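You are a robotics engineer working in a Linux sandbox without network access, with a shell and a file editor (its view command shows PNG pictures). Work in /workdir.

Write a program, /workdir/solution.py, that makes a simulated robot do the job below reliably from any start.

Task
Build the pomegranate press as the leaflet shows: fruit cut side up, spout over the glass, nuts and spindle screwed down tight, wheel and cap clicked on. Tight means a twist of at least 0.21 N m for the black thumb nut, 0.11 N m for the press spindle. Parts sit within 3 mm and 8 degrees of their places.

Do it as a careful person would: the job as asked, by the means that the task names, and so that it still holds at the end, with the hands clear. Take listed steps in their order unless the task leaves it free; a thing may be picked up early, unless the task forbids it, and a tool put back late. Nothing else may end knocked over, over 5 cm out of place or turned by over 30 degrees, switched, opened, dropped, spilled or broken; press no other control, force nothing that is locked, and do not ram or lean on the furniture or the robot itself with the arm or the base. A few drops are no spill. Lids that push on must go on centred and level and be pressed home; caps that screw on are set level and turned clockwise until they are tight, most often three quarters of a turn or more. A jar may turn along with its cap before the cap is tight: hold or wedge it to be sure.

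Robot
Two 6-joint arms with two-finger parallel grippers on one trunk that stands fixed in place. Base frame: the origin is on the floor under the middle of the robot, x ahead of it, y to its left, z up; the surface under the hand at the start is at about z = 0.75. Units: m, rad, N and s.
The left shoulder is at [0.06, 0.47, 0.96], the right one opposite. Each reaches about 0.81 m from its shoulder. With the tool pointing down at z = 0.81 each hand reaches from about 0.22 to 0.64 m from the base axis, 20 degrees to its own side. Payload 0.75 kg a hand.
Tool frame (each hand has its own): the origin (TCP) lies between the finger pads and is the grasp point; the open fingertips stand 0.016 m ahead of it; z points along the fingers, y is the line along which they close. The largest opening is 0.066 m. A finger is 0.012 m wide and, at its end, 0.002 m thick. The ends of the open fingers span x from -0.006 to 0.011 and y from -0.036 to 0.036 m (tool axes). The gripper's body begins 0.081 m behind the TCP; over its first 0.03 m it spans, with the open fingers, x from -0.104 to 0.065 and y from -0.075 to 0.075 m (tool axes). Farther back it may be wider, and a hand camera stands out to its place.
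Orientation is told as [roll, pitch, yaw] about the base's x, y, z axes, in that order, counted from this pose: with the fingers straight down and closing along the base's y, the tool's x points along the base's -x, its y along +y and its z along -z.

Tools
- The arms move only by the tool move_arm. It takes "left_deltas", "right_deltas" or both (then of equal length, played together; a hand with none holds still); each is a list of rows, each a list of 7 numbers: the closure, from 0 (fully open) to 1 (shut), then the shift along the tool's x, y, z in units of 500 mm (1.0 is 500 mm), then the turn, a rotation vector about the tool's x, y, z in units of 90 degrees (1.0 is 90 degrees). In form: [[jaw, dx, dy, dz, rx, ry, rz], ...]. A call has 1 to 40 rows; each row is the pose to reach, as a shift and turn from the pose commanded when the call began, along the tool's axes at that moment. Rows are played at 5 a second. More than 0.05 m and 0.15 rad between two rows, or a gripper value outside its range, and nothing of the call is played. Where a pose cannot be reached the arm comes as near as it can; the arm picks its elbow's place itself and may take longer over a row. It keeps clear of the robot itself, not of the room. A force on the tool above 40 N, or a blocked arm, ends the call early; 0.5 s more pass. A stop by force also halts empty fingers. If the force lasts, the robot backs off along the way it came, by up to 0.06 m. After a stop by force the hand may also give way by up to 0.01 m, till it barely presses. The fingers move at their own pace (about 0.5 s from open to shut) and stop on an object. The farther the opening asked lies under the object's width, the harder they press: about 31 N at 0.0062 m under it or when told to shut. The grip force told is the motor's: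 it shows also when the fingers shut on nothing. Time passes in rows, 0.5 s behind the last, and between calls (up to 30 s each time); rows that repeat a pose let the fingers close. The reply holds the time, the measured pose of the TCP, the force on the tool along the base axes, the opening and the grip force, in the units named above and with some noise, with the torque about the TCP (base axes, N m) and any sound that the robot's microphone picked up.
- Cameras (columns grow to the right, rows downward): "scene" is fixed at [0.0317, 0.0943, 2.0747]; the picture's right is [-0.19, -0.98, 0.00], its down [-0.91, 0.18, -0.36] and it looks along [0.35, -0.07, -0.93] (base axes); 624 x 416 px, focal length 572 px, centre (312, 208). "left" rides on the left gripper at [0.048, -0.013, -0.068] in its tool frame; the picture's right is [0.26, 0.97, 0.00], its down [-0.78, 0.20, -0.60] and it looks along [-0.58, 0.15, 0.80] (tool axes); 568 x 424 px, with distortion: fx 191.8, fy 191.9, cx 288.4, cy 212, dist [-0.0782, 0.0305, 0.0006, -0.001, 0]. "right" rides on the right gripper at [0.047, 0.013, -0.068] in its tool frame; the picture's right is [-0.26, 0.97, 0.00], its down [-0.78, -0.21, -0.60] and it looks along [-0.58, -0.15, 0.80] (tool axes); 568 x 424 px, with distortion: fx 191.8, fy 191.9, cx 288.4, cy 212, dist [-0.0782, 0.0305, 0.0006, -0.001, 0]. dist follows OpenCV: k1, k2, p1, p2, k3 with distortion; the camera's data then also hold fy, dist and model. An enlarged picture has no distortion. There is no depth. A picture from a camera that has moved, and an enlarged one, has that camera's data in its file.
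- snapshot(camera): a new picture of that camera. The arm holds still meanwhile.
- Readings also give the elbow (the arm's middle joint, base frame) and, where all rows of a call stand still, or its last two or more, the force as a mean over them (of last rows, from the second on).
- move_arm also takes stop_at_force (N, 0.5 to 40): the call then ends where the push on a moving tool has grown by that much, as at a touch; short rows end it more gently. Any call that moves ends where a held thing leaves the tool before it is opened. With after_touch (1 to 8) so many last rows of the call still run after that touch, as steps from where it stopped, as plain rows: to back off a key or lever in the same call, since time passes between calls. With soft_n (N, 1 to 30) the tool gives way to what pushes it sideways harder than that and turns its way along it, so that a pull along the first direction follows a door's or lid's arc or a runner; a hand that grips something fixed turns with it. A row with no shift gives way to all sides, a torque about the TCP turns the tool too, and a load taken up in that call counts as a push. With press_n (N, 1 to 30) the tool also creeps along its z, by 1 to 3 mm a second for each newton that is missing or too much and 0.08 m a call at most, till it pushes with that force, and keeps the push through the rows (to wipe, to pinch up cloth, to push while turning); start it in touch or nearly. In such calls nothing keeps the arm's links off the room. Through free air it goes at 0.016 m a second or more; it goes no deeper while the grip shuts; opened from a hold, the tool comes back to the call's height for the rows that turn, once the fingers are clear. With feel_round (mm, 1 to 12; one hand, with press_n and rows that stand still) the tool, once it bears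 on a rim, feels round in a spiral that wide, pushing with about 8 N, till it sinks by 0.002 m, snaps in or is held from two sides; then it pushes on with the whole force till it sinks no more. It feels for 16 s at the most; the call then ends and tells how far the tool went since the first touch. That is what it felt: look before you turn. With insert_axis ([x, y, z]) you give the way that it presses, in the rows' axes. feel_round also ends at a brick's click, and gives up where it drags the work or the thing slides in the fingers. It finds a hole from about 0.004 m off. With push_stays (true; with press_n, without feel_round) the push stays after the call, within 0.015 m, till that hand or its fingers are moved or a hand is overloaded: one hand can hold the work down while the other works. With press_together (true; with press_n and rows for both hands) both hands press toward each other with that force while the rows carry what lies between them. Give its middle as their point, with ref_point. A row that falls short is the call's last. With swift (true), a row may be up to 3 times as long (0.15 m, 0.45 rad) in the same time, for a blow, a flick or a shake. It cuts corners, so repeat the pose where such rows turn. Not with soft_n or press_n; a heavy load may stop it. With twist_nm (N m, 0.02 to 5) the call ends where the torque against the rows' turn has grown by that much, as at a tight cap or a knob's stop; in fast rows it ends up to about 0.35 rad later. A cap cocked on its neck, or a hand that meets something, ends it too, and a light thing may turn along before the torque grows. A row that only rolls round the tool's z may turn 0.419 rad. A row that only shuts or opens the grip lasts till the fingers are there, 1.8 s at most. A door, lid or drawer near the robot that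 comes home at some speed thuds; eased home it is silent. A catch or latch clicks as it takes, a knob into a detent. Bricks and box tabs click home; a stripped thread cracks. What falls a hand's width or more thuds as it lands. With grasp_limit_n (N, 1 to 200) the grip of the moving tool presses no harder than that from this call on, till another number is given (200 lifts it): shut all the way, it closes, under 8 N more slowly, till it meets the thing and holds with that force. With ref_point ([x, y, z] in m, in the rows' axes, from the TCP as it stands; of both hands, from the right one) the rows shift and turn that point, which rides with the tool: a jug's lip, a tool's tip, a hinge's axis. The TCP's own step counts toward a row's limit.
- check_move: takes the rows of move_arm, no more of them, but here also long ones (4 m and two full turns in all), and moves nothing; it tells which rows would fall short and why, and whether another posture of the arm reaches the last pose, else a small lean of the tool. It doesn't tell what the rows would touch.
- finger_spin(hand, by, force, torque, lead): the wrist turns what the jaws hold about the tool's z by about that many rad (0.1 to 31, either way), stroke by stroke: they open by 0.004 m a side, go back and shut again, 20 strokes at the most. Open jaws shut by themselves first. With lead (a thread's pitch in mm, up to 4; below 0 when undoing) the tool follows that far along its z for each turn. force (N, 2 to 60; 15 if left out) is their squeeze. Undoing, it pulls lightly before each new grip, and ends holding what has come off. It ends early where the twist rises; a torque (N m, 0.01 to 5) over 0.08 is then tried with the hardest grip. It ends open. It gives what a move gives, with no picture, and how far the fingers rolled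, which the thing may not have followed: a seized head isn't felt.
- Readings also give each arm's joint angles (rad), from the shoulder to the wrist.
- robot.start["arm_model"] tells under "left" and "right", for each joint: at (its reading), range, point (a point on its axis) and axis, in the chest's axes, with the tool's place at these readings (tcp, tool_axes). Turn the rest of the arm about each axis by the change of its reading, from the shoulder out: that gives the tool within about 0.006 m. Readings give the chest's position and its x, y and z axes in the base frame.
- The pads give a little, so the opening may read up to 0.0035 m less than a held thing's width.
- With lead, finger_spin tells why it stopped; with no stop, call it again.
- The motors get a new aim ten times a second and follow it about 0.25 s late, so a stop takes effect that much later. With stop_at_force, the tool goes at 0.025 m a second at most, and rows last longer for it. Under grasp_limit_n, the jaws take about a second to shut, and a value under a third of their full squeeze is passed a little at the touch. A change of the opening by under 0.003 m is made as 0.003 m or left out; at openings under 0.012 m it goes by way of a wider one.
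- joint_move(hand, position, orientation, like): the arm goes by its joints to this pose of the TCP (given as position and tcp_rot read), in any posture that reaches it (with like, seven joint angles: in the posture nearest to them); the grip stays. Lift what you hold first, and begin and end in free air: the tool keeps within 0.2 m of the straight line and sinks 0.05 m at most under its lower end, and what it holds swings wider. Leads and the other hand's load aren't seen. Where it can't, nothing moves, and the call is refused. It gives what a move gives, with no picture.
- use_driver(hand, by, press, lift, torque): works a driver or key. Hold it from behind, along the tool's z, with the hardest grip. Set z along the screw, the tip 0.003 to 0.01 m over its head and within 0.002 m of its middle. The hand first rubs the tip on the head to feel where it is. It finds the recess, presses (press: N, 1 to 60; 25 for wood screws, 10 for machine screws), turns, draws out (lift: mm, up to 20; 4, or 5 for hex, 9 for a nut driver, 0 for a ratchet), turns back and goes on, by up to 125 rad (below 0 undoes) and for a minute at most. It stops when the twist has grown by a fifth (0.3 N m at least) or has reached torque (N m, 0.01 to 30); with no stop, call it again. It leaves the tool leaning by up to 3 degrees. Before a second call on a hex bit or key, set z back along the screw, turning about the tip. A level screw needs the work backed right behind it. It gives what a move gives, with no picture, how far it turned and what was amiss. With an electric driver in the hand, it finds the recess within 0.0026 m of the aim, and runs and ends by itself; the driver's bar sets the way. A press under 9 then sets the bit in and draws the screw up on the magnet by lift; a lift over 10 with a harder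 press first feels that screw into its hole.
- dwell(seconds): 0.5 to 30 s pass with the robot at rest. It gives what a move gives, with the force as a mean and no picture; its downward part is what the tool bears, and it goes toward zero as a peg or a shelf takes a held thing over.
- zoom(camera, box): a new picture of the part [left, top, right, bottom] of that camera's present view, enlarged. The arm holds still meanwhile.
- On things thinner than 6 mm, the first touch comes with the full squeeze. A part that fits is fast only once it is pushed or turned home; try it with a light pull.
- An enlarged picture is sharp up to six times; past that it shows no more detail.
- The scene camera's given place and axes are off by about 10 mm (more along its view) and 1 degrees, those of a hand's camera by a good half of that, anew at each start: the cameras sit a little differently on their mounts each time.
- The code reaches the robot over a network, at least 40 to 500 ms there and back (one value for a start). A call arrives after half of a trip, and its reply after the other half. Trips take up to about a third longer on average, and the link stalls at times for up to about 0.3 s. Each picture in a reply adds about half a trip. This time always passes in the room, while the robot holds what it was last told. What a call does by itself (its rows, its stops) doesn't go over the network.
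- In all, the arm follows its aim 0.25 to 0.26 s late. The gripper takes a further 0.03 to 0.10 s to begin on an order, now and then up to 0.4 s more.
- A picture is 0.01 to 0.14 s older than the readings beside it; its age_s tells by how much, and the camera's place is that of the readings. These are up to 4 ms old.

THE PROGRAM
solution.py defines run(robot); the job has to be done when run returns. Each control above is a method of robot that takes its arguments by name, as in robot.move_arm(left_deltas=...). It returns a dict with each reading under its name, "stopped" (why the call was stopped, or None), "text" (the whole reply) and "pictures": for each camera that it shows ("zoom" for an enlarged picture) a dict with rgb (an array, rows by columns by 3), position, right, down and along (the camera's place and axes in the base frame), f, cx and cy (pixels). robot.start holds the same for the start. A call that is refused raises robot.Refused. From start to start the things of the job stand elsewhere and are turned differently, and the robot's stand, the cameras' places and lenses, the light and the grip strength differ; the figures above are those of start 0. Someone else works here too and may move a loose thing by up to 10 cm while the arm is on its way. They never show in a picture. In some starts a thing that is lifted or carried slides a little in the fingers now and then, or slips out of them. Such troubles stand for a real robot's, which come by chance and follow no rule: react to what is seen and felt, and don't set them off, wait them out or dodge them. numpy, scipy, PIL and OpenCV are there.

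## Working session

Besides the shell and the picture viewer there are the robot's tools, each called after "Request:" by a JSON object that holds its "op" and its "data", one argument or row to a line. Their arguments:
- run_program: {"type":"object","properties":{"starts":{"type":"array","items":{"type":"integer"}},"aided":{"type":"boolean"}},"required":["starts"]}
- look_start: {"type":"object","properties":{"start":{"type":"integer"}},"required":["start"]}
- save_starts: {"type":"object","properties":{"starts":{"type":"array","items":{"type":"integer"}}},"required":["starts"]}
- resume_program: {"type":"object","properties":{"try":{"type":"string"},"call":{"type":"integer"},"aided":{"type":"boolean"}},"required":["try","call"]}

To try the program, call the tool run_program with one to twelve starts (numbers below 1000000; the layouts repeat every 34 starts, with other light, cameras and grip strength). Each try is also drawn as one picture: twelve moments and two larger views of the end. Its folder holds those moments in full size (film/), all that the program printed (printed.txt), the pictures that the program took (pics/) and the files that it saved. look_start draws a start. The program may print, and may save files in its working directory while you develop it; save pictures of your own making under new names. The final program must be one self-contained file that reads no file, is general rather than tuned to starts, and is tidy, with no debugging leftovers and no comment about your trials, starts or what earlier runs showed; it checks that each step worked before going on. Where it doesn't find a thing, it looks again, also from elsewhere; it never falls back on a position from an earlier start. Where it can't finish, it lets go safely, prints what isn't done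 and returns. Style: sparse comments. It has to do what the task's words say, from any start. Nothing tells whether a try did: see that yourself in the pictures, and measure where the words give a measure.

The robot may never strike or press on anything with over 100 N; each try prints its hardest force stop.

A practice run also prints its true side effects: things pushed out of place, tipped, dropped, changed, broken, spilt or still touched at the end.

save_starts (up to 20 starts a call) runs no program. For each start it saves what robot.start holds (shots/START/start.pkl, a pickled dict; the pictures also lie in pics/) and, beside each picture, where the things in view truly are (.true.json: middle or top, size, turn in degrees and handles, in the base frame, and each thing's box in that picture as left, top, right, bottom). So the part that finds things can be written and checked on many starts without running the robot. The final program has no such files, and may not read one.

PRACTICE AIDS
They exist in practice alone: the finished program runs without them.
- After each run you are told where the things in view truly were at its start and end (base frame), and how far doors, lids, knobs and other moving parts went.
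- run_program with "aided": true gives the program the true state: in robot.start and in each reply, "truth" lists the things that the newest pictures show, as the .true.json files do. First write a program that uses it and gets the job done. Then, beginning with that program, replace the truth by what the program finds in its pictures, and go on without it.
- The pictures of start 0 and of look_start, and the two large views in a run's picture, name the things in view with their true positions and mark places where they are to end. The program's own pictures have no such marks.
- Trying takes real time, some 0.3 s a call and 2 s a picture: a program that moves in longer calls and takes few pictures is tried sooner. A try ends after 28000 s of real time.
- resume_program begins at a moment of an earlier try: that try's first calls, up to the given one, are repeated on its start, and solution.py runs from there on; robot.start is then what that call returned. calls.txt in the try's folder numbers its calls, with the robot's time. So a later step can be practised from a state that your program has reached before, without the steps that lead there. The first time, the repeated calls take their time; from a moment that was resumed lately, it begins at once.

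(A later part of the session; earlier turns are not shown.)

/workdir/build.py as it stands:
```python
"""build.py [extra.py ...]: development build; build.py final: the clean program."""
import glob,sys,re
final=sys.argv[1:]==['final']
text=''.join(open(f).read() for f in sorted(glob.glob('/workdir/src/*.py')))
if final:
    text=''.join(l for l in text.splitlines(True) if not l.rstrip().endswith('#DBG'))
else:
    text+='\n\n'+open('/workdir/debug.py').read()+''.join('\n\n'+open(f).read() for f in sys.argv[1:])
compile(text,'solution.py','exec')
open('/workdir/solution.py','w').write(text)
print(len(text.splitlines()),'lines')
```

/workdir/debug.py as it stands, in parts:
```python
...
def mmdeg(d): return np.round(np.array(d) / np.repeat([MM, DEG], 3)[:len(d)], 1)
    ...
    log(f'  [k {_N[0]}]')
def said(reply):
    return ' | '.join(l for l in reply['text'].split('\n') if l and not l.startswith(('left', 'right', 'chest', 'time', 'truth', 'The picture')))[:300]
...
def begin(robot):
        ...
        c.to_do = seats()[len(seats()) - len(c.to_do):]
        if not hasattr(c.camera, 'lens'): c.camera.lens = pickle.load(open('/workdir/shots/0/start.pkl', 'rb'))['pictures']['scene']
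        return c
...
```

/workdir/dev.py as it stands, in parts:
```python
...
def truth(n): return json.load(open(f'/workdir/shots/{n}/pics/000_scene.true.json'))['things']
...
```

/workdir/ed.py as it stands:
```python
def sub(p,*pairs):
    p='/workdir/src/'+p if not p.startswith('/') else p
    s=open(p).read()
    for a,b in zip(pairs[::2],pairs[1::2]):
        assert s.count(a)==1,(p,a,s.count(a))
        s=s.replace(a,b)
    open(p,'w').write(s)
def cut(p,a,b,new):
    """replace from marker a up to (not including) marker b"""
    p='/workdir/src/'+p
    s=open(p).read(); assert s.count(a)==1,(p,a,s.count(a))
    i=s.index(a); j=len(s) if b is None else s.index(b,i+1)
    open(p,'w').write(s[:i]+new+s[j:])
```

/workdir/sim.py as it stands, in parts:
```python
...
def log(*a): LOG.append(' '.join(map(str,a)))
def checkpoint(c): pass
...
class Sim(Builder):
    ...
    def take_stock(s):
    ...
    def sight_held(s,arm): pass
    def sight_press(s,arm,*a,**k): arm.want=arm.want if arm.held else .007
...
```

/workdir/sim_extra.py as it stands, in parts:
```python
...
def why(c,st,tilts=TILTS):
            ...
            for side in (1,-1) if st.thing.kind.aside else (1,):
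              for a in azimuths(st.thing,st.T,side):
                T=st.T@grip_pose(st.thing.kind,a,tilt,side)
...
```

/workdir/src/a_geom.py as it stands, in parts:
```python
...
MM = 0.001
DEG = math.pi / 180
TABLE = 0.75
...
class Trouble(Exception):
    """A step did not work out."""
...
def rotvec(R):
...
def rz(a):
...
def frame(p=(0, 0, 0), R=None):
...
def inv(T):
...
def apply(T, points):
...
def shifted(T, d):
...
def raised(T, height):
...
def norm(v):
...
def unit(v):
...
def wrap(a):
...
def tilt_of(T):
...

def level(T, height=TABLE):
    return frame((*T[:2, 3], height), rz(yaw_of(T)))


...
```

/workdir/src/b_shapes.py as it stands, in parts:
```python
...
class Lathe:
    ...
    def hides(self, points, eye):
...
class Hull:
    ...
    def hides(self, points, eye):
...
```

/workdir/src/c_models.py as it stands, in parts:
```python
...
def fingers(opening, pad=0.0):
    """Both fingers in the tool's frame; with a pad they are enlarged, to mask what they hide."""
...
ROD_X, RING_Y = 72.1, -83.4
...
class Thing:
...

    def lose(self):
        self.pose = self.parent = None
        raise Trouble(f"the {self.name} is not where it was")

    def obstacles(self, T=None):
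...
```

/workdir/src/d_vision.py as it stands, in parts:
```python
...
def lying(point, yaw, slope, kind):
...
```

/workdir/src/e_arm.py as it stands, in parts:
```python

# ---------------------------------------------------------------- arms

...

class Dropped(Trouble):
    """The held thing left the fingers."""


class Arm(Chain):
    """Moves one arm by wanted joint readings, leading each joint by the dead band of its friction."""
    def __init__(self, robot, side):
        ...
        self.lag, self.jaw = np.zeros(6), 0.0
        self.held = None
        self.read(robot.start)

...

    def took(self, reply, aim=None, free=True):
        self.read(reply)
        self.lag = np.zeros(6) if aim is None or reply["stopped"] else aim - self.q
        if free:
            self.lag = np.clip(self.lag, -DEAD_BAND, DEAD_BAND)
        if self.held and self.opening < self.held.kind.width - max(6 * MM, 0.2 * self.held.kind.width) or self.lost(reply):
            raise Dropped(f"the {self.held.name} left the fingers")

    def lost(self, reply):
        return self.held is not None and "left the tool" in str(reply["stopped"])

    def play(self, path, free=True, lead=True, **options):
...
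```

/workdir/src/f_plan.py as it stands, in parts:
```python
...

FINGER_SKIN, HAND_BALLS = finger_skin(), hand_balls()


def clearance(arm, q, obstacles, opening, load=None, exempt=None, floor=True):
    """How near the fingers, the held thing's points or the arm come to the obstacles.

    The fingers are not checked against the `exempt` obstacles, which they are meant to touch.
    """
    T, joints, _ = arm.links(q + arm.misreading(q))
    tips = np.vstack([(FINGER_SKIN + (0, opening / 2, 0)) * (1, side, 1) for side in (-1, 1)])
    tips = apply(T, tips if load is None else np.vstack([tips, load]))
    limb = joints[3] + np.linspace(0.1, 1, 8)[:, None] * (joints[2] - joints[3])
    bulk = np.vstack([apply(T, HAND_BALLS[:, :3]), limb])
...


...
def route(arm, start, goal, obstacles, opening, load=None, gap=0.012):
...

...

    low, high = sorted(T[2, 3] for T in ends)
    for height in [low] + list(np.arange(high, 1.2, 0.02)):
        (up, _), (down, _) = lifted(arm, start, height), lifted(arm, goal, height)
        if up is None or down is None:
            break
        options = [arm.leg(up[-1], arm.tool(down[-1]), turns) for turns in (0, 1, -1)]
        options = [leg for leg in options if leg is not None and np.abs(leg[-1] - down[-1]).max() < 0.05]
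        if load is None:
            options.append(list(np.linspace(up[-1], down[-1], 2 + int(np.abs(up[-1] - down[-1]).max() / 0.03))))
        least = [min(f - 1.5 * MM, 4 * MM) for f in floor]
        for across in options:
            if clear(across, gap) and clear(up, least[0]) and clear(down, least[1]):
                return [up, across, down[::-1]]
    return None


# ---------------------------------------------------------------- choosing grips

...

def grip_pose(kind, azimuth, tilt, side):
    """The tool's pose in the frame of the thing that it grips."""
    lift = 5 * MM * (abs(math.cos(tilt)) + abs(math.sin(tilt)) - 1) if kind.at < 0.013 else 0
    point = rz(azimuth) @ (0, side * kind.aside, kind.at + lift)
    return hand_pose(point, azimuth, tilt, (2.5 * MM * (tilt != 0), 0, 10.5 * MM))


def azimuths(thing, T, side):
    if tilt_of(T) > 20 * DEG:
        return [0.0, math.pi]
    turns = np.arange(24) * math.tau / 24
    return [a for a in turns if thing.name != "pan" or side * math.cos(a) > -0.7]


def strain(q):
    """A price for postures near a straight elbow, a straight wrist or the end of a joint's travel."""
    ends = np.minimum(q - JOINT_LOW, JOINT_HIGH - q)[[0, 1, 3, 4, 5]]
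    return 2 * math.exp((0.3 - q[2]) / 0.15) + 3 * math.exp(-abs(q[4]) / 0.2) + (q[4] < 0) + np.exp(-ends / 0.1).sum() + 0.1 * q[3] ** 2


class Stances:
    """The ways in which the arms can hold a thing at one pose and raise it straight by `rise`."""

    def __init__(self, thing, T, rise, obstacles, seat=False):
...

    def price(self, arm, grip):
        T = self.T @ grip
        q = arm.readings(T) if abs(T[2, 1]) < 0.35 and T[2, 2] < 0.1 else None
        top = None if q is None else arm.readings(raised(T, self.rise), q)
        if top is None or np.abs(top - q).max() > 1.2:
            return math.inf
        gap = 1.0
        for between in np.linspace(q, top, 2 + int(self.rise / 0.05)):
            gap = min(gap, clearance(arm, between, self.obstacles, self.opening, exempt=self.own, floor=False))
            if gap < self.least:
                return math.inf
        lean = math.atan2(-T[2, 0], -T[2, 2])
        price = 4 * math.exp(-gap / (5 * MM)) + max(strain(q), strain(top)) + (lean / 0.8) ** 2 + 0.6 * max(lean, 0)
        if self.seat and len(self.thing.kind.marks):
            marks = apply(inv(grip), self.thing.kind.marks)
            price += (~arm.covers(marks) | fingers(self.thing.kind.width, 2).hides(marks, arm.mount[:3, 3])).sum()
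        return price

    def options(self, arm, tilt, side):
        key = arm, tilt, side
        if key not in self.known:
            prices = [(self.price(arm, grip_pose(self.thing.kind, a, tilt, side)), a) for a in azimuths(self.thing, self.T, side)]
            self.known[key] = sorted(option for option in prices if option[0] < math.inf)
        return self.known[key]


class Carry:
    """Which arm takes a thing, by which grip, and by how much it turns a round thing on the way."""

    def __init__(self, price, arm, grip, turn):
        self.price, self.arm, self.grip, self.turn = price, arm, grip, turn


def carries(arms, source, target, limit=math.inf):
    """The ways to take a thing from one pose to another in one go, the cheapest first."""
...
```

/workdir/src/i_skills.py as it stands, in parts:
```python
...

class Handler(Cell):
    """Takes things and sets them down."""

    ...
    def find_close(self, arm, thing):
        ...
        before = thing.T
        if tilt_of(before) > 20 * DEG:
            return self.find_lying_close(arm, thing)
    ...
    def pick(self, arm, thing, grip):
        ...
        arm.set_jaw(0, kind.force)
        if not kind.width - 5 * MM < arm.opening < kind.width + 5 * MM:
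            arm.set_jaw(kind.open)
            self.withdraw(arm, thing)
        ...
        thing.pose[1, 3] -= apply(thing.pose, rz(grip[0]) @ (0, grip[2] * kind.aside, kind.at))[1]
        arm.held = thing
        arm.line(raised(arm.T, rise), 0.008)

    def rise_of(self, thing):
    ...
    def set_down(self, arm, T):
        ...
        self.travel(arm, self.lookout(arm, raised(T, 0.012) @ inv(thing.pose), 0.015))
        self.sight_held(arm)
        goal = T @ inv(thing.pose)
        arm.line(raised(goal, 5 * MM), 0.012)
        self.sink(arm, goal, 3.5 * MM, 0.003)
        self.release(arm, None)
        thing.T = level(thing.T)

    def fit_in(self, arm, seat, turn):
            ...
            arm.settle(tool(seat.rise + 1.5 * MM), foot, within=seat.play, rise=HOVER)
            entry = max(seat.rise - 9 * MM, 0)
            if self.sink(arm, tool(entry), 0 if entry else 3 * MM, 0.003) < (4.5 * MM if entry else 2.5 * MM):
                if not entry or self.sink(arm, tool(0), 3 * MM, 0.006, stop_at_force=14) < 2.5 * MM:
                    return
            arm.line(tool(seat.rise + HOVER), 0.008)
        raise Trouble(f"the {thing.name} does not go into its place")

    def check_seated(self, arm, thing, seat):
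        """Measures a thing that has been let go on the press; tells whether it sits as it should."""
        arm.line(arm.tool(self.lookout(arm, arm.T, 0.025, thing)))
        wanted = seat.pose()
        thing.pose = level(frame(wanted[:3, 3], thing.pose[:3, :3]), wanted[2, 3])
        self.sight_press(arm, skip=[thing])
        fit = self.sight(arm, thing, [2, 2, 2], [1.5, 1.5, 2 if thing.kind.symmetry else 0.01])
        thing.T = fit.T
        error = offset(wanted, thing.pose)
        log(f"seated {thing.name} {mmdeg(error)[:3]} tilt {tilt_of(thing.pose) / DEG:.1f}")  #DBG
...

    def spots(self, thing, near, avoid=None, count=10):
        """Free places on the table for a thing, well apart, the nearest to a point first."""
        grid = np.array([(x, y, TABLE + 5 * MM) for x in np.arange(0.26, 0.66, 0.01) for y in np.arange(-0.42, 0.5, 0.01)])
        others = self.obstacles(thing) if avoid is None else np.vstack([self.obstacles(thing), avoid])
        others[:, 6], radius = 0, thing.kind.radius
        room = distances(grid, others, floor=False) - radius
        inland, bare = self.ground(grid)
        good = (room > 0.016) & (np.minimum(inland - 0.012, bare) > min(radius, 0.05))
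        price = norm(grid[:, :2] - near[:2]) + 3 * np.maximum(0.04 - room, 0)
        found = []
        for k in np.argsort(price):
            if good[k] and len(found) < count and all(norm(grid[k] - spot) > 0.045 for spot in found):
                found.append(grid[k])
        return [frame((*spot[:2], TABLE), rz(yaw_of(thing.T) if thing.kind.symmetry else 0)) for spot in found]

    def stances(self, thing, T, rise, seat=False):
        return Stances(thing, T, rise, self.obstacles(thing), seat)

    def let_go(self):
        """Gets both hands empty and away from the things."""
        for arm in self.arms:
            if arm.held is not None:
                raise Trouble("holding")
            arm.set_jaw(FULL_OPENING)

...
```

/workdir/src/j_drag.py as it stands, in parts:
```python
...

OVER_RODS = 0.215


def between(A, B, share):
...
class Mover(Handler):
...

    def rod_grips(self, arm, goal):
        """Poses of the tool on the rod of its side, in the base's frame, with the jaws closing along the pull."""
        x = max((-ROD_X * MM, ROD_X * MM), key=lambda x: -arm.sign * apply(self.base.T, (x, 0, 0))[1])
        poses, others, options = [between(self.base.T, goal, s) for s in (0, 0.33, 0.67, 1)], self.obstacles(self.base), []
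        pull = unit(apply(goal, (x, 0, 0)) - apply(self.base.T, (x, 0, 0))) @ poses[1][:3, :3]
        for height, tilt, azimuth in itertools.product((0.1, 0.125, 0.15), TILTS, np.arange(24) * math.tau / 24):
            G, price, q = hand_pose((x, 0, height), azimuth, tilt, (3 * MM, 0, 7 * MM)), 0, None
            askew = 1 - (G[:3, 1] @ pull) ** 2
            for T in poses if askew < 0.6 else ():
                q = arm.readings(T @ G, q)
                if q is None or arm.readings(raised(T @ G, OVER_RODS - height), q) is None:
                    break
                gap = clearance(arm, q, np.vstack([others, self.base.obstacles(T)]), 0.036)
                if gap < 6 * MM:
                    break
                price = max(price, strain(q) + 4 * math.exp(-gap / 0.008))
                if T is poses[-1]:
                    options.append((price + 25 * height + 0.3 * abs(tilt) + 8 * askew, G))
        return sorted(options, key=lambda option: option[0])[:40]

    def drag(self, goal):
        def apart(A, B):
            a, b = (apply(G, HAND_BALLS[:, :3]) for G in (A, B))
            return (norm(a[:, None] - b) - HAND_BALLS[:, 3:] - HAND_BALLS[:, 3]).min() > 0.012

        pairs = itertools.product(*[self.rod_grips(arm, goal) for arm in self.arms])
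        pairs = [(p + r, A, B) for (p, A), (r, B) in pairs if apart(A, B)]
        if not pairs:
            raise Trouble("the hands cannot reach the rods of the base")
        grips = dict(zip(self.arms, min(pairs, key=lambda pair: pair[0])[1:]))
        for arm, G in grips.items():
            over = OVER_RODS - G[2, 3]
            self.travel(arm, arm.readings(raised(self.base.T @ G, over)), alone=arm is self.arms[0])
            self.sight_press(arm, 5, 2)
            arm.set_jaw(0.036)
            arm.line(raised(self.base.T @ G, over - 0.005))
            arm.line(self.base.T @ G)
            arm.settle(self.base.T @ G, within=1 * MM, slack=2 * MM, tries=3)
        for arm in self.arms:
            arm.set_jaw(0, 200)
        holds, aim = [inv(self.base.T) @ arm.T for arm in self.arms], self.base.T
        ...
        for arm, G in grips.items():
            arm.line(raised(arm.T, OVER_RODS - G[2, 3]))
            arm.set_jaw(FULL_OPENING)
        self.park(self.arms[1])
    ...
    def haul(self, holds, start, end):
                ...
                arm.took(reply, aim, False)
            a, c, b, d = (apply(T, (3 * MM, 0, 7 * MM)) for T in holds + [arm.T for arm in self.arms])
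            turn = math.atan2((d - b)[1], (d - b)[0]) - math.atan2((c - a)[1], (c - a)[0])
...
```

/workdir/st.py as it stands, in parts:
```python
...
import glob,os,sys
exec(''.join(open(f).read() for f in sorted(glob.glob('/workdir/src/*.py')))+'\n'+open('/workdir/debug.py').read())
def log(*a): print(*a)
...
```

```bash
cd /workdir && python - <<'EOF'
from ed import *
sub('a_geom.py','''def level(T''','''def lies(T):
    return tilt_of(T) > 25 * DEG


def level(T''')
sub('f_plan.py',
'''FINGER_SKIN, HAND_BALLS = finger_skin(), hand_balls()

''','''FINGER_SKIN, HAND_BALLS = finger_skin(), hand_balls()


def finger_points(opening):
    return np.vstack([(FINGER_SKIN + (0, opening / 2, 0)) * (1, side, 1) for side in (-1, 1)])

''',
'''    tips = np.vstack([(FINGER_SKIN + (0, opening / 2, 0)) * (1, side, 1) for side in (-1, 1)])
    tips = apply(T, tips if load is None else np.vstack([tips, load]))
''','''    tips = apply(T, finger_points(opening) if load is None else np.vstack([finger_points(opening), load]))
''')
cut('f_plan.py','    low, high = sorted(T[2, 3]','# ------','''    low, high = sorted(T[2, 3] for T in ends)
    least = [min(f - 1.5 * MM, 4 * MM) for f in floor]
    for loosely, height in itertools.product((load is None, True), [low, *np.arange(high, 1.2, 0.02)]):
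        (up, _), (down, _) = lifted(arm, start, height), lifted(arm, goal, height)
        if up is None or down is None:
            continue
        options = [arm.leg(up[-1], arm.tool(down[-1]), turns) for turns in (0, 1, -1)]
        options = [leg for leg in options if leg is not None and np.abs(leg[-1] - down[-1]).max() < 0.05]
        if loosely:
            options.append(list(np.linspace(up[-1], down[-1], 2 + int(np.abs(up[-1] - down[-1]).max() / 0.03))))
        for across in options:
            if clear(across, gap) and clear(up, least[0]) and clear(down, least[1]):
                return [up, across, down[::-1]]
    return None


''')
cut('f_plan.py','def grip_pose','def strain','''def grip_pose(kind, azimuth, tilt, side):
    """The tool's pose in the frame of the thing that it grips; on side 0 it pinches the flat faces of a head."""
    if side == 0:
        return hand_pose((0, 0, kind.at), azimuth, tilt) @ frame(R=rz(math.pi / 2)) @ frame((-3.4 * MM, 0, -22.5 * MM))
    lift = 5 * MM * (abs(math.cos(tilt)) + abs(math.sin(tilt)) - 1) if kind.at < 0.013 else 0
    point = rz(azimuth) @ (0, side * kind.aside, kind.at + lift)
    return hand_pose(point, azimuth, tilt, (2.5 * MM * (tilt != 0), 0, 10.5 * MM))


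def holds(thing, T):
    """The tilts and sides by which a thing at this pose may be gripped."""
    found = list(itertools.product(TILTS, (1, -1) if thing.kind.aside else (1,)))
    if lies(T):
        found += [(sign * tilt * DEG, 1) for tilt in (97, 110, 122, 133) for sign in (-1, 1)]
        found += [(sign * math.pi / 2, 0) for sign in (-1, 1) if thing.name == "spindle"]
    return found


def azimuths(thing, side):
    return [a for a in np.arange(24) * math.tau / 24 if thing.name != "pan" or side * math.cos(a) > -0.7]


''')
cut('f_plan.py','    def price(self, arm, grip)','class Carry','''    def price(self, arm, grip):
        T = self.T @ grip
        if abs(T[2, 1]) > 0.35 or T[2, 2] > 0.1 or apply(T, finger_points(self.opening))[:, 2].min() < TABLE - 1 * MM:
            return math.inf
        q = arm.readings(T)
        top = None if q is None else arm.readings(raised(T, self.rise), q)
        if top is None or np.abs(top - q).max() > 1.2:
            return math.inf
        gap = 1.0
        for height in np.r_[0, self.rise, np.arange(0.035, TABLE + 0.2 - T[2, 3], 0.035)]:
            on_way = arm.readings(raised(T, height), q) if height else q
            if on_way is not None:
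                spare = clearance(arm, on_way, self.obstacles, self.opening, exempt=self.own, floor=False)
                gap = min(gap, spare - 4 * MM * (height > self.rise + 0.01))
            if gap < self.least:
                return math.inf
        lean = math.atan2(-T[2, 0], -T[2, 2])
        price = 4 * math.exp(-gap / (5 * MM)) + max(strain(q), strain(top)) + (lean / 0.8) ** 2 + 0.6 * max(lean, 0) + 3 * abs(T[2, 1])
        if self.seat and len(self.thing.kind.marks):
            marks = apply(inv(grip), self.thing.kind.marks)
            price += (~arm.covers(marks) | fingers(self.thing.kind.width, 2).hides(marks, arm.mount[:3, 3])).sum()
        return price

    def options(self, arm, tilt, side):
        key = arm, tilt, side
        if key not in self.known:
            prices = [(self.price(arm, grip_pose(self.thing.kind, a, tilt, side)), a) for a in azimuths(self.thing, side)]
            self.known[key] = sorted(option for option in prices if option[0] < math.inf)
        return self.known[key]


''')
cut('f_plan.py','def carries',None,'''def carries(arms, source, target):
    """The ways to take a thing from one pose to another in one go, the cheapest first."""
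    kind, found = source.thing.kind, []
    for (tilt, side), arm in itertools.product(holds(source.thing, source.T), arms):
        if not lies(target.T) and any((tilt / 0.8) ** 2 > carry.price for carry in found) or not source.options(arm, tilt, side):
            continue
        for (first, a), (second, b) in itertools.product(source.options(arm, tilt, side), target.options(arm, tilt, side)):
            turn = wrap(b - a)
            if not kind.symmetry or abs(math.remainder(turn, kind.symmetry)) < 1e-6:
                swing = norm(rotvec(target.T[:3, :3] @ rz(turn) @ source.T[:3, :3].T))
                found.append(Carry(first + second + 0.1 * swing + (side == 0), arm, (a, tilt, side), turn))
    return sorted(found, key=lambda carry: carry.price)
''')
cut('i_skills.py','    def spots(','    def stances','''    def spots(self, thing, near, avoid=None, count=10):
        """Free poses on the table for a thing, well apart, and as near to a point as may be."""
        step = 4 * MM
        grid = np.stack(np.meshgrid(np.arange(0.2, 0.7, step), np.arange(-0.5, 0.6, step), indexing="ij"), -1)
        points = np.c_[grid.reshape(-1, 2), np.full(grid[..., 0].size, TABLE)]
        others = self.obstacles(thing) if avoid is None else np.vstack([self.obstacles(thing), avoid])
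        others[:, 6] = 0
        inland, bare = self.ground(points)
        room = np.float32(np.min([distances(points, others, False), inland + 0.004, bare + 0.014], 0).reshape(grid.shape[:2]))
        attitudes, found = resting_poses(thing), []
        for T in attitudes:
            footprint = np.zeros((81, 81), np.uint8)
            for skin in thing.kind.skins:
                cv2.fillConvexPoly(footprint, cv2.convexHull(np.int32(apply(T, skin)[:, 1::-1] / step + 40.5)), 1)
            free = cv2.erode(room, footprint, borderValue=0)
            price = np.where(free > 0.015, norm(grid - near[:2]) + 3 * np.maximum(0.04 - free, 0), np.inf)
            for _ in range(max(count // len(attitudes), count // 3)):
                if price.min() < np.inf:
                    spot = grid[np.unravel_index(price.argmin(), price.shape)]
                    found.append(shifted(T, (*spot, 0)))
                    price[norm(grid - spot) < 0.045] = np.inf
        return found

''')
sub('i_skills.py','''class Handler(Cell):''','''def resting_poses(thing):
    """The ways in which a thing may be left on the table, at the origin; one that lies keeps its slope."""
    kind = thing.kind
    if not lies(thing.T):
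        return [frame((0, 0, TABLE), rz(yaw)) for yaw in np.arange(0, kind.symmetry or 0.1, 30 * DEG)]
    poses = [lying((0, 0, 0), yaw, math.asin(thing.T[2, 2]), kind) for yaw in np.arange(8) * math.pi / 4]
    return [raised(T, TABLE - apply(T, kind.skin)[:, 2].min()) for T in poses]


class Handler(Cell):''',
'        if tilt_of(before) > 20 * DEG:','        if lies(before):',
'''        if not kind.width - 5 * MM < arm.opening < kind.width + 5 * MM:
''','''        width = kind.width if grip[2] else 16 * MM
        if not max(width - 5 * MM, 0.4 * width) < arm.opening < width + 5 * MM:
''',
'''        arm.held = thing
        arm.line(raised(arm.T, rise), 0.008)
''','''        arm.held, arm.gripped = thing, arm.opening
        goal = raised(arm.T, rise)
        arm.line(goal, 0.008)
        if goal[2, 3] - arm.T[2, 3] > 3 * MM:
            arm.settle(goal, within=2 * MM, slack=3 * MM, tries=2)
''',
'''        self.sight_held(arm)
        goal = T @ inv(thing.pose)
''','''        if not lies(T):
            self.sight_held(arm)
        goal = T @ inv(thing.pose)
''',
'''        thing.T = level(thing.T)
''','''        thing.T = thing.T if lies(T) else level(thing.T)
''')
sub('e_arm.py','''        if self.held and self.opening < self.held.kind.width - max(6 * MM, 0.2 * self.held.kind.width) or self.lost(reply):
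            raise Dropped(f"the {self.held.name} left the fingers")

    def lost(self, reply):
        return self.held is not None and "left the tool" in str(reply["stopped"])
''','''        if self.held and (self.opening < 0.5 * self.gripped or "left the tool" in str(reply["stopped"])):
            thing, self.held = self.held, None
            thing.lose("has left the fingers")
''','''        self.held = None
        self.read(robot.start)''','''        self.held, self.gripped = None, 0.0
        self.read(robot.start)''',
'''class Dropped(Trouble):
    """The held thing left the fingers."""


''','',
'''    def took(self, reply, aim=None, free=True):
        self.read(reply)
''','''    def took(self, reply, aim=None, free=True):
        before = self.q, self.lag  #DBG
        self.read(reply)
        record(self, before, aim, free)  #DBG
''')
sub('c_models.py','''    def lose(self):''','''    def lose(self, why="is not where it was"):''','''is not where it was")''','''{why}")''') if False else None
sub('c_models.py','''    def lose(self):
        self.pose = self.parent = None
        raise Trouble(f"the {self.name} is not where it was")''','''    def lose(self, why="is not where it was"):
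        self.pose = self.parent = None
        raise Trouble(f"the {self.name} {why}")''')
sub('/workdir/debug.py','def said(reply):','''def record(arm, before, aim, free):
    with open('moves.pkl', 'ab') as f: pickle.dump((arm.side, *before, aim, arm.q, free, arm.held and arm.held.name, arm.reply['stopped']), f)
def said(reply):''')
cut('j_drag.py','    def rod_grips','        for arm in self.arms:\n            arm.set_jaw(0, 200)','''    def rod_grips(self, arm, goal):
        """Poses of the tool on the rod of its side, in the base's frame, with the jaws closing along the pull."""
        x = max((-ROD_X * MM, ROD_X * MM), key=lambda x: -arm.sign * apply(self.base.T, (x, 0, 0))[1])
        poses, others, options = [between(self.base.T, goal, s) for s in (0, 0.33, 0.67, 1)], self.obstacles(self.base), []
        pull = unit(apply(goal, (x, 0, 0)) - apply(self.base.T, (x, 0, 0))) @ poses[1][:3, :3]
        for height, tilt, azimuth in itertools.product((0.1, 0.125, 0.15, 0.165), TILTS, np.arange(24) * math.tau / 24):
            G, price, q = hand_pose((x, 0, height), azimuth, tilt, ROD_GRIP), 0, None
            askew = 1 - (G[:3, 1] @ pull) ** 2
            stations = [(T, G) for T in poses] + [(T, backed_off(G)) for T in (poses[0], goal)]
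            for T, pose in stations if askew < 0.6 else ():
                q = arm.readings(T @ pose, q)
                gap = 0 if q is None else clearance(arm, q, np.vstack([others, self.base.obstacles(T)]), 0.036)
                if gap < 6 * MM:
                    break
                price = max(price, strain(q) + 4 * math.exp(-gap / 0.008))
                if T is goal and pose is not G:
                    options.append((price + 25 * height + 0.3 * abs(tilt) + 8 * askew, G))
        return sorted(options, key=lambda option: option[0])[:40]

    def plan_drag(self, stand):
        """A pose on the way to the stand, as far as may be, and the grips by which the base gets there."""
        def apart(A, B):
            a, b = (apply(G, HAND_BALLS[:, :3]) for G in (A, B))
            return (norm(a[:, None] - b) - HAND_BALLS[:, 3:] - HAND_BALLS[:, 3]).min() > 0.012

        for share in (1, 0.6, 0.3):
            goal = between(self.base.T, stand, share)
            pairs = itertools.product(*[self.rod_grips(arm, goal) for arm in self.arms])
            pairs = [(p + r, A, B) for (p, A), (r, B) in pairs if apart(A, B)]
            if pairs:
                return goal, dict(zip(self.arms, min(pairs, key=lambda pair: pair[0])[1:]))
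        raise Trouble("the hands cannot reach the rods of the base")

    def drag(self, stand):
        goal, grips = self.plan_drag(stand)
        log("drag", [(round(G[2, 3], 2), round(tilt_of(G @ frame(R=DOWN)) / DEG), round(abs(G[1, 1]), 2)) for G in grips.values()])  #DBG
        for arm, G in grips.items():
            self.travel(arm, self.lookout(arm, self.base.T @ backed_off(G), 0), alone=arm is self.arms[0])
            self.sight_press(arm, 5, 2)
            arm.set_jaw(0.036)
            arm.line(self.base.T @ backed_off(G))
            arm.line(self.base.T @ G)
            arm.settle(self.base.T @ G, within=1 * MM, slack=2 * MM, tries=3)
''')
sub('j_drag.py','''OVER_RODS = 0.215

''','''ROD_GRIP = (3 * MM, 0, 7 * MM)


def backed_off(G):
    """A pose of the tool on a rod, drawn back along the fingers till they are clear of it."""
    return G @ frame((0, 0, -min(0.035 / max(norm(G[:2, 2]), 0.01), (0.22 - G[2, 3]) / -G[2, 2])))

''','''            arm.line(raised(arm.T, OVER_RODS - G[2, 3]))
''','''            arm.line(arm.T @ inv(G) @ backed_off(G))
''','apply(T, (3 * MM, 0, 7 * MM)) for T in holds','apply(T, ROD_GRIP) for T in holds')
EOF
sed -i 's/azimuths(st.thing,st.T,side)/azimuths(st.thing,side)/' sim_extra.py
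export OMP_NUM_THREADS=1 OPENBLAS_NUM_THREADS=1; time python sim.py
```

```text
0 61s ['[370.  24.] '] straR0 capL0 glasL0 straR0 panL0 discL-32 discL0 fruiL-12 baskL0 platL0 coluR-41 coluR-12 crosR-22 washR-32 washR0 nutR-32 nutR-22 spinR-85 wheeR-12 capL-12
1 64s ['[378. -40.] '] glasL-12 straR0 crosR0 nutR0 glasL0 straR-12 panL-12 discL-12 fruiL-12 baskL0 platL-12 coluR-32 coluR-12 crosR0 washR-12 washR0 nutR-12 nutR0 spinR-72 wheeR-12 capR-12
3 49s ['[378.  40.] '] glasL0 spinR-85 glasL0 straR32 panL22 discL0 fruiL-12 baskL0 platL0 coluR-41 coluR-12 crosR-22 washR-32 washR0 nutR-32 nutR0 spinR-50 wheeR-22 capR-22
5 50s ['[378. -40.] '] glasL0 straR0 crosR0 glasL0 straR-12 panL-12 discL-12 fruiL-12 baskL0 platL-12 coluR-32 coluR-32 crosR0 washR-12 washR-12 nutR-12 nutL-41
      trial build build step install plan Trouble: no way is found to bring the spindle to its place
6 79s ['[370. 144.] '] glasL0 nutL-12 capL0 glasL0 straL-12 panL0 discL0 fruiL-12 baskL0 platL-12 coluL-41 coluR-32 crosL-32 washL-32 washR-22 nutL-12 nutR-22 spinR-90
      trial build build step install move_over pick Missing: the fingers did not close on the spindle
7 49s ['[378.  32.] '] glasL0 nutR0 glasL0 straL0 panL22 discL0 fruiL-12 baskL0 platL0 coluR-41 coluR-22 crosR-22 washR-32 washR0 nutR-32 nutR-22 spinR-50 wheeR-22 capR-22
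10 43s ['[378. -40.] '] capL0 glasL0 straL0 panL-12 discL-12 fruiL-12 baskL0 platL-12 coluR-32 coluR-12 crosR0 washR-12 washR0 nutR-12 nutR-22 spinR-41 wheeR0 capL-22
12 65s ['[330. 128.] '] straL-12 nutL0 capL0 glasL0 straL0 panL-12 discL0 fruiL0 baskL0 platL0 coluL-22 coluR-22 crosL-22 washL-12 washR-12 nutL-12 nutR-22 spinR90
      trial build build step install move_over pick Missing: the fingers did not close on the spindle
13 65s ['[330.  88.] '] straL0 nutL0 capR0 glasL0 straL0 panL0 discL0 fruiL-12 baskL0 platL0 coluL-41 coluR-22 crosR-22 washL-32 washR-12 nutR-41 nutR-32 spinL90
      trial build build step install move_over pick Missing: the fingers did not close on the spindle
15 35s ['[498. 216.] '] glasL-12 straL-22 panL0 discL0 fruiL-12 baskL0 platL-12 coluL-22 coluL-32 crosL-22 washL-12 washL-22 nutL0
      trial build build step install plan Trouble: no way is found to bring the nut to its place
16 48s ['[378.  48.] '] platL0 glasL0 straR41 panL22 discL0 fruiL-12 baskL0 platL0 coluR-41 coluR-22 crosR-32 washR-32 washR0 nutL22 nutR-12 spinR-50 wheeR-22 capR-22
17 50s ['[354.  32.] '] straR0 glasL0 straR-12 panL0 discL0 fruiL0 baskL-12 platL0 coluR-12 coluR-41 crosR12 washR0 washR-32 nutR0 nutR-32 spinR97 spinR-72 wheeR-12 capR-32
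19 63s ['[378.  32.] '] glasL0 discL0 nutR0 nutR0 glasL0 straL-12 panL-12 discL-12 fruiL0 baskL0 platL0 coluR-41 coluR-12 crosR-22 washR-32 washR0 nutR-32 nutR0
      trial build build step install plan Trouble: no way is found to bring the spindle to its place
real	6m22.912s
user	11m51.902s
sys	0m3.809s
```

```bash
cd /workdir && python - <<'EOF'
from ed import *
sub('/workdir/debug.py','''        if not hasattr(c.camera''','''        for a in c.arms: a.__dict__.setdefault('gripped', 0.0)
        if not hasattr(c.camera''')
EOF
cat > m_stop.py <<'EOF'
def run(robot):
    c = begin(robot)
    install = c.install
    def stop(seat):
        if seat.name == STOP: raise SystemError('stop')
        return Builder.install(c, seat)
    Builder.install, old = (lambda s, seat: (_ for _ in ()).throw(SystemError('stop')) if seat.name == STOP else old(s, seat)), Builder.install
    try:
        c.build()
    except Exception:
        log(traceback.format_exc()[-600:])
EOF
cat > m_run.py <<'EOF'
def run(robot):
    c = begin(robot)
    stop = open('/workdir/stop.txt').read().strip()
    old = Builder.step
    def step(s):
        if s.to_do[0].name == stop: raise SystemError('stop')
        return old(s)
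    Builder.step = step
    try:
        c.build()
    except Exception as e:
        log('ENDED', [f.name for f in traceback.extract_tb(e.__traceback__)][2:], repr(e), traceback.extract_tb(e.__traceback__)[-1].lineno)
EOF
rm m_stop.py; echo nut > stop.txt; python build.py m_run.py; echo "018_start0 404" > resume.txt
```

```text
2158 lines
```

Request:
{"op": "resume_program", "data": {
  "try": "018_start0",
  "call": 404
}}

```text
start 0: the program ran to its end; ended at 926 s after 230 calls; force stops 0; side effects: fp washer2 is still touched; picture: runs/019_start0/film.png
truly, at the start (base frame, m): red press base middle [0.505, 0.005, 0.846], turned -95.0 degrees; small juice glass middle [0.382, 0.265, 0.771], turned 33.0 degrees; small steel strainer middle [0.345, -0.037, 0.761], turned 24.0 degrees; steel juice pan middle [0.503, 0.194, 0.76], turned -165.0 degrees; white drain disc middle [0.73, 0.274, 0.754], turned 107.0 degrees; pomegranate half middle [0.371, 0.162, 0.763], turned 133.0 degrees; perforated press basket middle [0.358, 0.353, 0.775], turned -76.0 degrees; black press plate middle [0.496, 0.364, 0.765], turned 66.0 degrees; red crossbar middle [0.399, -0.231, 0.763], turned -78.0 degrees; press column middle [0.527, -0.154, 0.83], turned -89.0 degrees; brass washer middle [0.474, -0.17, 0.77], turned -89.0 degrees; press column middle [0.528, -0.209, 0.83], turned -89.0 degrees; brass washer middle [0.475, -0.23, 0.77], turned -89.0 degrees; black thumb nut middle [0.609, -0.141, 0.758], turned -152.0 degrees; black thumb nut middle [0.312, -0.152, 0.758], turned 76.0 degrees; press spindle middle [0.618, -0.278, 0.762], turned 153.0 degrees
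truly, at the end (base frame, m): red press base middle [0.344, -0.019, 0.846], turned -93.0 degrees; small juice glass middle [0.29, -0.017, 0.787], turned 75.0 degrees; small steel strainer middle [0.291, -0.016, 0.806], turned 19.0 degrees; steel juice pan middle [0.356, -0.02, 0.832], turned -90.0 degrees; pomegranate half middle [0.373, -0.02, 0.848], turned 138.0 degrees; perforated press basket middle [0.373, -0.02, 0.851], turned -74.0 degrees; black press plate middle [0.374, -0.021, 0.877], turned 79.0 degrees; red crossbar middle [0.373, -0.02, 0.919], turned -93.0 degrees; press column middle [0.37, -0.092, 0.836], turned -93.0 degrees; brass washer middle [0.471, -0.172, 0.77], turned -89.0 degrees; press column middle [0.377, 0.052, 0.836], turned -131.0 degrees; brass washer middle [0.378, 0.053, 0.959], turned -117.0 degrees; black thumb nut middle [0.609, -0.141, 0.758], turned -152.0 degrees; black thumb nut middle [0.312, -0.152, 0.758], turned 76.0 degrees; press spindle middle [0.618, -0.278, 0.762], turned 153.0 degrees; black hand wheel middle [0.313, -0.277, 0.76], turned 12.0 degrees
```

```bash
cd /workdir && ./L 019_start0 150 | grep -v '^plan'
```

```text
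pick column right az 0 tilt -32 1
  sight column score 0.69 n 151 surprise 0.9 [-0.8 -0.4  1.3  0.2 -0.1 -0. ]
settle 1 [ 0.1 -0.8  3.5 -0.1 -0.4 -0.2]
settle 0 [ 0.4 -0.7 -0.6 -0.1 -0.3  0.2]
settle 1 [ 0.3  0.1 -0.3  0.4 -0.1  0.1]
  sight column score 0.56 n 135 surprise 0.6 [ 0.4  2.4 -0.4  1.2 -0.4 -0.3]
  sight press score 0.67 n 282 surprise 0.2 [ 0.2  0.5  0.7 -0.  -0.   0.1]
settle 7 [ 1.2  0.4  0.2  0.1 -0.4  0.1]
  sink [ 0.8  1.1 -6.7 -0.4  0.2 -0.1]
  sink [  0.3  -0.3 133.1   1.2  -0.8  -0.1]
  sight column score 0.56 n 135 surprise 0.3 [-0.6  1.2  0.2  0.6  0.2 -0.3]
  sight press score 0.62 n 341 surprise 0.6 [-0.1  0.   0.1  0.1 -0.2  0.2]
settle 7 [ 0.2 -0.9 -3.6 -0.5  0.2  0.2]
  sink [-0.2  0.7 -4.5 -0.2  0.  -0. ]
  sink [ 0.5 -0.5  0.4 -0.1 -0.1 -0.4]
  sight press score 0.57 n 818 surprise 1.6 [-0.5 -0.9  0.9  0.2 -0.2 -0.2]
  sight column score 0.65 n 127 surprise 0.2 [ 0.5 -0.2  0.6 -0.1  0.  -0. ]
seated column [0.2 0.5 0.6] tilt 0.1
=== checkpoint 465 cpu 7 next column
pick column right az 270 tilt -12 1
  sight column score 0.72 n 153 surprise 1.2 [-1.3 -0.5  1.6  0.1 -0.1 -0. ]
settle 2 [-0.   1.1  2.7  0.2 -0.2  0. ]
settle 2 [ 0.2 -0.2  0.1 -0.1  0.1  0.1]
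settle 1 [ 0.5  0.2  0.2  0.1 -0.  -0. ]
  sight column score 0.62 n 165 surprise 0.4 [-0.3 -0.4 -0.5 -0.2 -0.2  0.1]
  sight press score 0.64 n 1330 surprise 0.2 [ 0.2  0.1 -0.1  0.  -0.2 -0. ]
settle 3 [ 0.   0.3 -0.4  0.1 -0.1 -0.1]
  sink [ 0.  -0.4  0.3  0.2 -0.1 -0.4]
  sink [-0.7 -0.1  1.3  0.2 -0.1 -0.2]
  sight press score 0.61 n 1130 surprise 0.5 [-0.5 -0.2  0.8  0.1 -0.2 -0. ]
  sight column score 0.74 n 134 surprise 0.7 [ 0.1  0.5  1.5 -0.   0.   0. ]
seated column [-0.5  0.1  1.5] tilt 0.0
=== checkpoint 510 cpu 13 next crossbar
pick crossbar right az 270 tilt 0 1
  sight crossbar score 0.72 n 298 surprise 0.8 [-2.  -0.8 -0.3 -0.   0.2 -0. ]
settle 1 [ 0.6 -0.4  3.1  0.2 -0.5  0.1]
settle 2 [ 0.9  0.   1.2  0.1 -0.1  0. ]
settle 1 [ 0.7  0.7  0.9  0.2 -0.3 -0. ]
  sight crossbar score 0.64 n 279 surprise 0.2 [-0.2 -0.   0.7 -0.   0.2 -0. ]
  sight press score 0.53 n 1871 surprise 0.1 [ 0.1  0.3 -0.   0.   0.1 -0.1]
settle 2 [-0.  -0.1 -0.4  0.1 -0.3 -0. ]
  sink [ 0.  -0.8  0.4 -0.   0.   0. ]
  sink [-0.3 -1.2  0.9  0.2 -0.1 -0. ]
  sight press score 0.49 n 874 surprise 0.2 [-0.5 -0.   0.4  0.1 -0.   0. ]
  sight crossbar score 0.67 n 327 surprise 0.1 [-0.1 -0.4  0.2  0.   0.4 -0. ]
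seated crossbar [ 0.4 -0.1  0.2] tilt 0.4
=== checkpoint 550 cpu 19 next washer
pick washer right az 15 tilt -22 1
  sight washer score 0.74 n 249 surprise 0.8 [-3.1 -2.2  0.1 -0.   0.7 -0. ]
settle 0 [-0.2  0.5 -0.  -0.  -0.1  0.3]
settle 2 [ 1.3  0.6  2.1  0.  -0.1  0. ]
settle 1 [-1.2  0.2 -0.1  0.4 -0.1  0.1]
  sight washer score 0.76 n 217 surprise 0.2 [ 0.   0.2  0.4  0.6 -0.3  0.1]
  sight press score 0.56 n 673 surprise 0.6 [ 0.6 -0.2  0.5  0.2 -0.2 -0.1]
settle 7 [ 0.8 -0.8 -1.1 -0.1  0.2 -0.2]
  sink [ 0.  -0.2  1.   0.2 -0.1  0.2]
  sink [ 0.3  0.4  3.6  0.6 -0.4  0.2]
  sight washer score 0.75 n 217 surprise 0.0 [ 0.  -0.1 -0.   0.1 -0.   0. ]
  sight press score 0.57 n 663 surprise 0.8 [ 0.1  0.3  0.3  0.3 -0.2 -0. ]
settle 7 [-0.   0.5  1.6 -0.1 -0.3 -0.2]
  sink [-0.1 -1.   0.1 -0.3  0.  -0.4]
  sink [ 0.5  0.3  3.5  0.4 -0.4 -0.3]
  sight washer score 0.76 n 217 surprise 0.0 [ 0.  -0.   0.1 -0.2  0.   0. ]
  sight press score 0.58 n 678 surprise 0.7 [-0.1 -0.4  0.1  0.2 -0.2  0. ]
settle 7 [ 0.1  0.3 -0.4  0.3 -0.1  0.1]
  sink [-0.7  0.4 -1.2  0.1  0.4 -0.1]
  sink [-0.1  0.9  4.1  0.6  0.1 -0.3]
  sight washer score 0.76 n 217 surprise 0.0 [-0.  0. -0.  0.  0. -0.]
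  sight press score 0.56 n 681 surprise 0.6 [-0.1  0.5  0.3  0.2 -0.2 -0. ]
settle 7 [-0.1 -0.9 -1.  -0.2  0.1 -0.3]
  sink [ 0.6  0.8  8.8  1.  -0.4 -0.1]
TROUBLE the washer does not go into its place
ENDED ['let_go'] Trouble('holding') 1845
```

```bash
cd /workdir && python - <<'EOF'
from ed import *
cut('i_skills.py','            entry = max(seat.rise - 9','    def check_seated','''            entry = max(seat.rise - 9 * MM, 0)
            if not entry or self.sink(arm, tool(entry), 0, 0.003) < 4.5 * MM:
                if self.slide_down(arm, tool(0), 0.006 if entry else 0.003) < np.clip(seat.rise / 3, 2.5 * MM, 6 * MM):
                    return
            arm.line(tool(seat.rise + HOVER), 0.008)
        raise Trouble(f"the {thing.name} does not go into its place")

    def slide_down(self, arm, goal, speed):
        """Goes on down after a stop by force, which may be only the joints' friction, as long as it gets anywhere."""
        height = arm.T[2, 3] - goal[2, 3]
        while True:
            before, height = height, self.sink(arm, goal, 3 * MM, speed, stop_at_force=22)
            if not arm.reply["stopped"] or before - height < 3 * MM:
                return height

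''')
EOF
python build.py m_run.py; echo "019_start0 550" > resume.txt
```

```text
2166 lines
```

Request:
{"op": "resume_program", "data": {
  "try": "019_start0",
  "call": 550
}}

```text
start 0: the program ran to its end; ended at 923 s after 80 calls; force stops 0; side effects: none; picture: runs/020_start0/film.png
truly, at the start (base frame, m): red press base middle [0.505, 0.005, 0.846], turned -95.0 degrees; small juice glass middle [0.382, 0.265, 0.771], turned 33.0 degrees; small steel strainer middle [0.345, -0.037, 0.761], turned 24.0 degrees; steel juice pan middle [0.503, 0.194, 0.76], turned -165.0 degrees; white drain disc middle [0.73, 0.274, 0.754], turned 107.0 degrees; pomegranate half middle [0.371, 0.162, 0.763], turned 133.0 degrees; perforated press basket middle [0.358, 0.353, 0.775], turned -76.0 degrees; black press plate middle [0.496, 0.364, 0.765], turned 66.0 degrees; red crossbar middle [0.399, -0.231, 0.763], turned -78.0 degrees; press column middle [0.527, -0.154, 0.83], turned -89.0 degrees; brass washer middle [0.474, -0.17, 0.77], turned -89.0 degrees; press column middle [0.528, -0.209, 0.83], turned -89.0 degrees; brass washer middle [0.475, -0.23, 0.77], turned -89.0 degrees; black thumb nut middle [0.609, -0.141, 0.758], turned -152.0 degrees; black thumb nut middle [0.312, -0.152, 0.758], turned 76.0 degrees; press spindle middle [0.618, -0.278, 0.762], turned 153.0 degrees
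truly, at the end (base frame, m): red press base middle [0.344, -0.019, 0.846], turned -93.0 degrees; small juice glass middle [0.29, -0.017, 0.787], turned 75.0 degrees; small steel strainer middle [0.291, -0.016, 0.806], turned 19.0 degrees; steel juice pan middle [0.356, -0.02, 0.832], turned -90.0 degrees; perforated press basket middle [0.373, -0.02, 0.851], turned -74.0 degrees; black press plate middle [0.374, -0.021, 0.877], turned 79.0 degrees; red crossbar middle [0.373, -0.02, 0.919], turned -93.0 degrees; press column middle [0.37, -0.092, 0.836], turned -93.0 degrees; brass washer middle [0.37, -0.092, 0.922], turned -93.0 degrees; press column middle [0.377, 0.052, 0.836], turned -132.0 degrees; brass washer middle [0.377, 0.052, 0.922], turned -115.0 degrees; black thumb nut middle [0.609, -0.141, 0.758], turned -152.0 degrees; black thumb nut middle [0.312, -0.152, 0.758], turned 76.0 degrees; press spindle middle [0.618, -0.278, 0.762], turned 153.0 degrees; black hand wheel middle [0.313, -0.277, 0.76], turned 12.0 degrees; red centre cap middle [0.292, 0.129, 0.757], turned 124.0 degrees
```

```bash
cd /workdir && ./L 020_start0 150 | grep -v '^plan\|^settle\|sight press'
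cat > m_exp.py <<'EOF'
def show(c, tag):
    t = [x for x in (c.robot.truth or []) if any(k in x['name'] for k in WATCH)] if not isinstance(c.robot.truth, dict) else [x for x in c.robot.truth['things'] if any(k in x['name'] for k in WATCH)]
    log(tag, [(x['name'][-8:], x['centre'], x.get('yaw'), x.get('tilt')) for x in t if x['centre'][2] > 0.8])
WATCH = ['nut']
def run(robot):
    c = begin(robot)
    try:
        c.take_stock()
        seat = c.to_do[0]
        for seat in c.to_do[:2]:
            goal = c.base.T @ seat.pose()
            best = []
            for t in c.named('nut'):
                src, tgt = c.stances(t, t.T, 0.012), c.stances(t, goal, seat.rise + 8 * MM, True)
                best += [(w.price, w, t) for w in carries(c.arms, src, tgt) if w.grip[1] == 0]
            if best: break
        _, way, thing = min(best, key=lambda b: b[0]); arm = way.arm
        c.pick(arm, thing, way.grip)
        tool = lambda h: raised(c.base.T @ seat.pose() @ frame(R=rz(way.turn)), h) @ inv(thing.pose)
        c.travel(arm, c.lookout(arm, tool(seat.rise + HOVER), 0.025))
        c.sight_press(arm, views=[c.sight_held(arm)])
        arm.line(tool(seat.rise + HOVER), 0.012)
        arm.settle(tool(seat.rise + 1.5 * MM), thing.pose[:3, 3], within=seat.play, rise=HOVER)
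        checkpoint(c)
        for d in (4, 8, 12):
            c.sink(arm, tool(seat.rise), d * MM, 0.003); log(arm.force, said(arm.reply))
        c.aim(arm, thing, 0.02); show(c, 'pressed')
        arm.line(arm.T)
        arm.set_jaw(0.042); c.sight(arm, thing, [2, 2, 2], [2, 2, 0.01]); show(c, 'released')
        for k in range(6):
            r = c.robot.finger_spin(hand=arm.side, by=31, force=15, torque=0.3, lead=1.25); arm.took(r)
            log('spin', r['time_s'], r['text'][:700].replace('\n', ' | ') if k == 0 else said(r), mmdeg(-arm.stray(tool(0), (0, 0, .01))) if 0 else '', arm.T[:3, 3] * 1e3, arm.opening)
            arm.look(apply(arm.T, [(-.03, -.03, .01), (.03, .03, .01)])); show(c, 'after')
            log([k for k in r if not k.startswith(('left', 'right'))], r['stopped'])
            if r['stopped'] or 'twist' in r['text']: break
    except Exception:
        log(traceback.format_exc()[-800:])
EOF
python build.py m_exp.py; ls runs/020_start0/*.pkl
```

```text
pick washer right az 15 tilt -22 1
  sight washer score 0.74 n 248 surprise 0.8 [-3.  -2.2  0.2 -0.1  0.7 -0. ]
  sight washer score 0.74 n 214 surprise 1.0 [-0.  -0.9  1.1  0.4 -0.1  0. ]
  sink [-0.3 -0.1 -1.9  0.   0.2 -0.1]
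  sink [ 0.7  0.3  1.2  0.2  0.3 -0.2]
  sight washer score 0.84 n 288 surprise 0.2 [0.3 0.3 0.7 0.2 0.  0. ]
seated washer [-0.3  0.3  0.6] tilt 0.2
=== checkpoint 590 cpu 8 next washer
pick washer right az 180 tilt 0 1
  sight washer score 0.74 n 294 surprise 0.6 [-2.  -2.3  0.4  0.6 -0.3  0. ]
  sight washer score 0.74 n 293 surprise 0.2 [ 0.   0.6  0.2 -0.2  0.2 -0. ]
  sink [ 0.1 -0.  -0.5 -0.1  0.1 -0. ]
  sink [ 0.7  0.6  1.2  0.2 -0.1 -0.1]
  sight washer score 0.70 n 319 surprise 0.3 [ 0.6 -0.3  0.6 -0.  -0.3 -0. ]
seated washer [0.2 0.6 0.6] tilt 0.3
=== checkpoint 630 cpu 14 next nut
ENDED ['step'] SystemError('stop') 2160
2191 lines
runs/020_start0/moves.pkl
runs/020_start0/state590.pkl
runs/020_start0/state630.pkl
```

```bash
cd /workdir && echo "020_start0 630" > resume.txt
```

```text
(no output)
```

Request:
{"op": "resume_program", "data": {
  "try": "020_start0",
  "call": 630,
  "aided": true
}}

```text
start 0: the program ran to its end; ended at 1008 s after 47 calls; force stops 0; side effects: fp nut2 is still touched; picture: runs/021_start0/film.png
truly, at the start (base frame, m): red press base middle [0.505, 0.005, 0.846], turned -95.0 degrees; small juice glass middle [0.382, 0.265, 0.771], turned 33.0 degrees; small steel strainer middle [0.345, -0.037, 0.761], turned 24.0 degrees; steel juice pan middle [0.503, 0.194, 0.76], turned -165.0 degrees; white drain disc middle [0.73, 0.274, 0.754], turned 107.0 degrees; pomegranate half middle [0.371, 0.162, 0.763], turned 133.0 degrees; perforated press basket middle [0.358, 0.353, 0.775], turned -76.0 degrees; black press plate middle [0.496, 0.364, 0.765], turned 66.0 degrees; red crossbar middle [0.399, -0.231, 0.763], turned -78.0 degrees; press column middle [0.527, -0.154, 0.83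], turned -89.0 degrees; brass washer middle [0.474, -0.17, 0.77], turned -89.0 degrees; press column middle [0.528, -0.209, 0.83], turned -89.0 degrees; brass washer middle [0.475, -0.23, 0.77], turned -89.0 degrees; black thumb nut middle [0.609, -0.141, 0.758], turned -152.0 degrees; black thumb nut middle [0.312, -0.152, 0.758], turned 76.0 degrees; press spindle middle [0.618, -0.278, 0.762], turned 153.0 degrees
truly, at the end (base frame, m): red press base middle [0.344, -0.019, 0.846], turned -93.0 degrees; small juice glass middle [0.29, -0.017, 0.787], turned 75.0 degrees; small steel strainer middle [0.291, -0.016, 0.806], turned 19.0 degrees; steel juice pan middle [0.356, -0.02, 0.832], turned -90.0 degrees; perforated press basket middle [0.373, -0.02, 0.851], turned -74.0 degrees; black press plate middle [0.374, -0.021, 0.877], turned 79.0 degrees; red crossbar middle [0.373, -0.02, 0.919], turned -93.0 degrees; press column middle [0.37, -0.092, 0.836], turned -93.0 degrees; brass washer middle [0.37, -0.092, 0.922], turned -93.0 degrees; press column middle [0.377, 0.052, 0.836], turned -132.0 degrees; brass washer middle [0.377, 0.052, 0.922], turned -115.0 degrees; black thumb nut middle [0.609, -0.141, 0.758], turned -152.0 degrees; black thumb nut middle [0.369, -0.092, 0.939], turned -115.0 degrees; press spindle middle [0.618, -0.278, 0.762], turned 153.0 degrees; black hand wheel middle [0.313, -0.277, 0.76], turned 12.0 degrees; red centre cap middle [0.292, 0.129, 0.757], turned 124.0 degrees
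```

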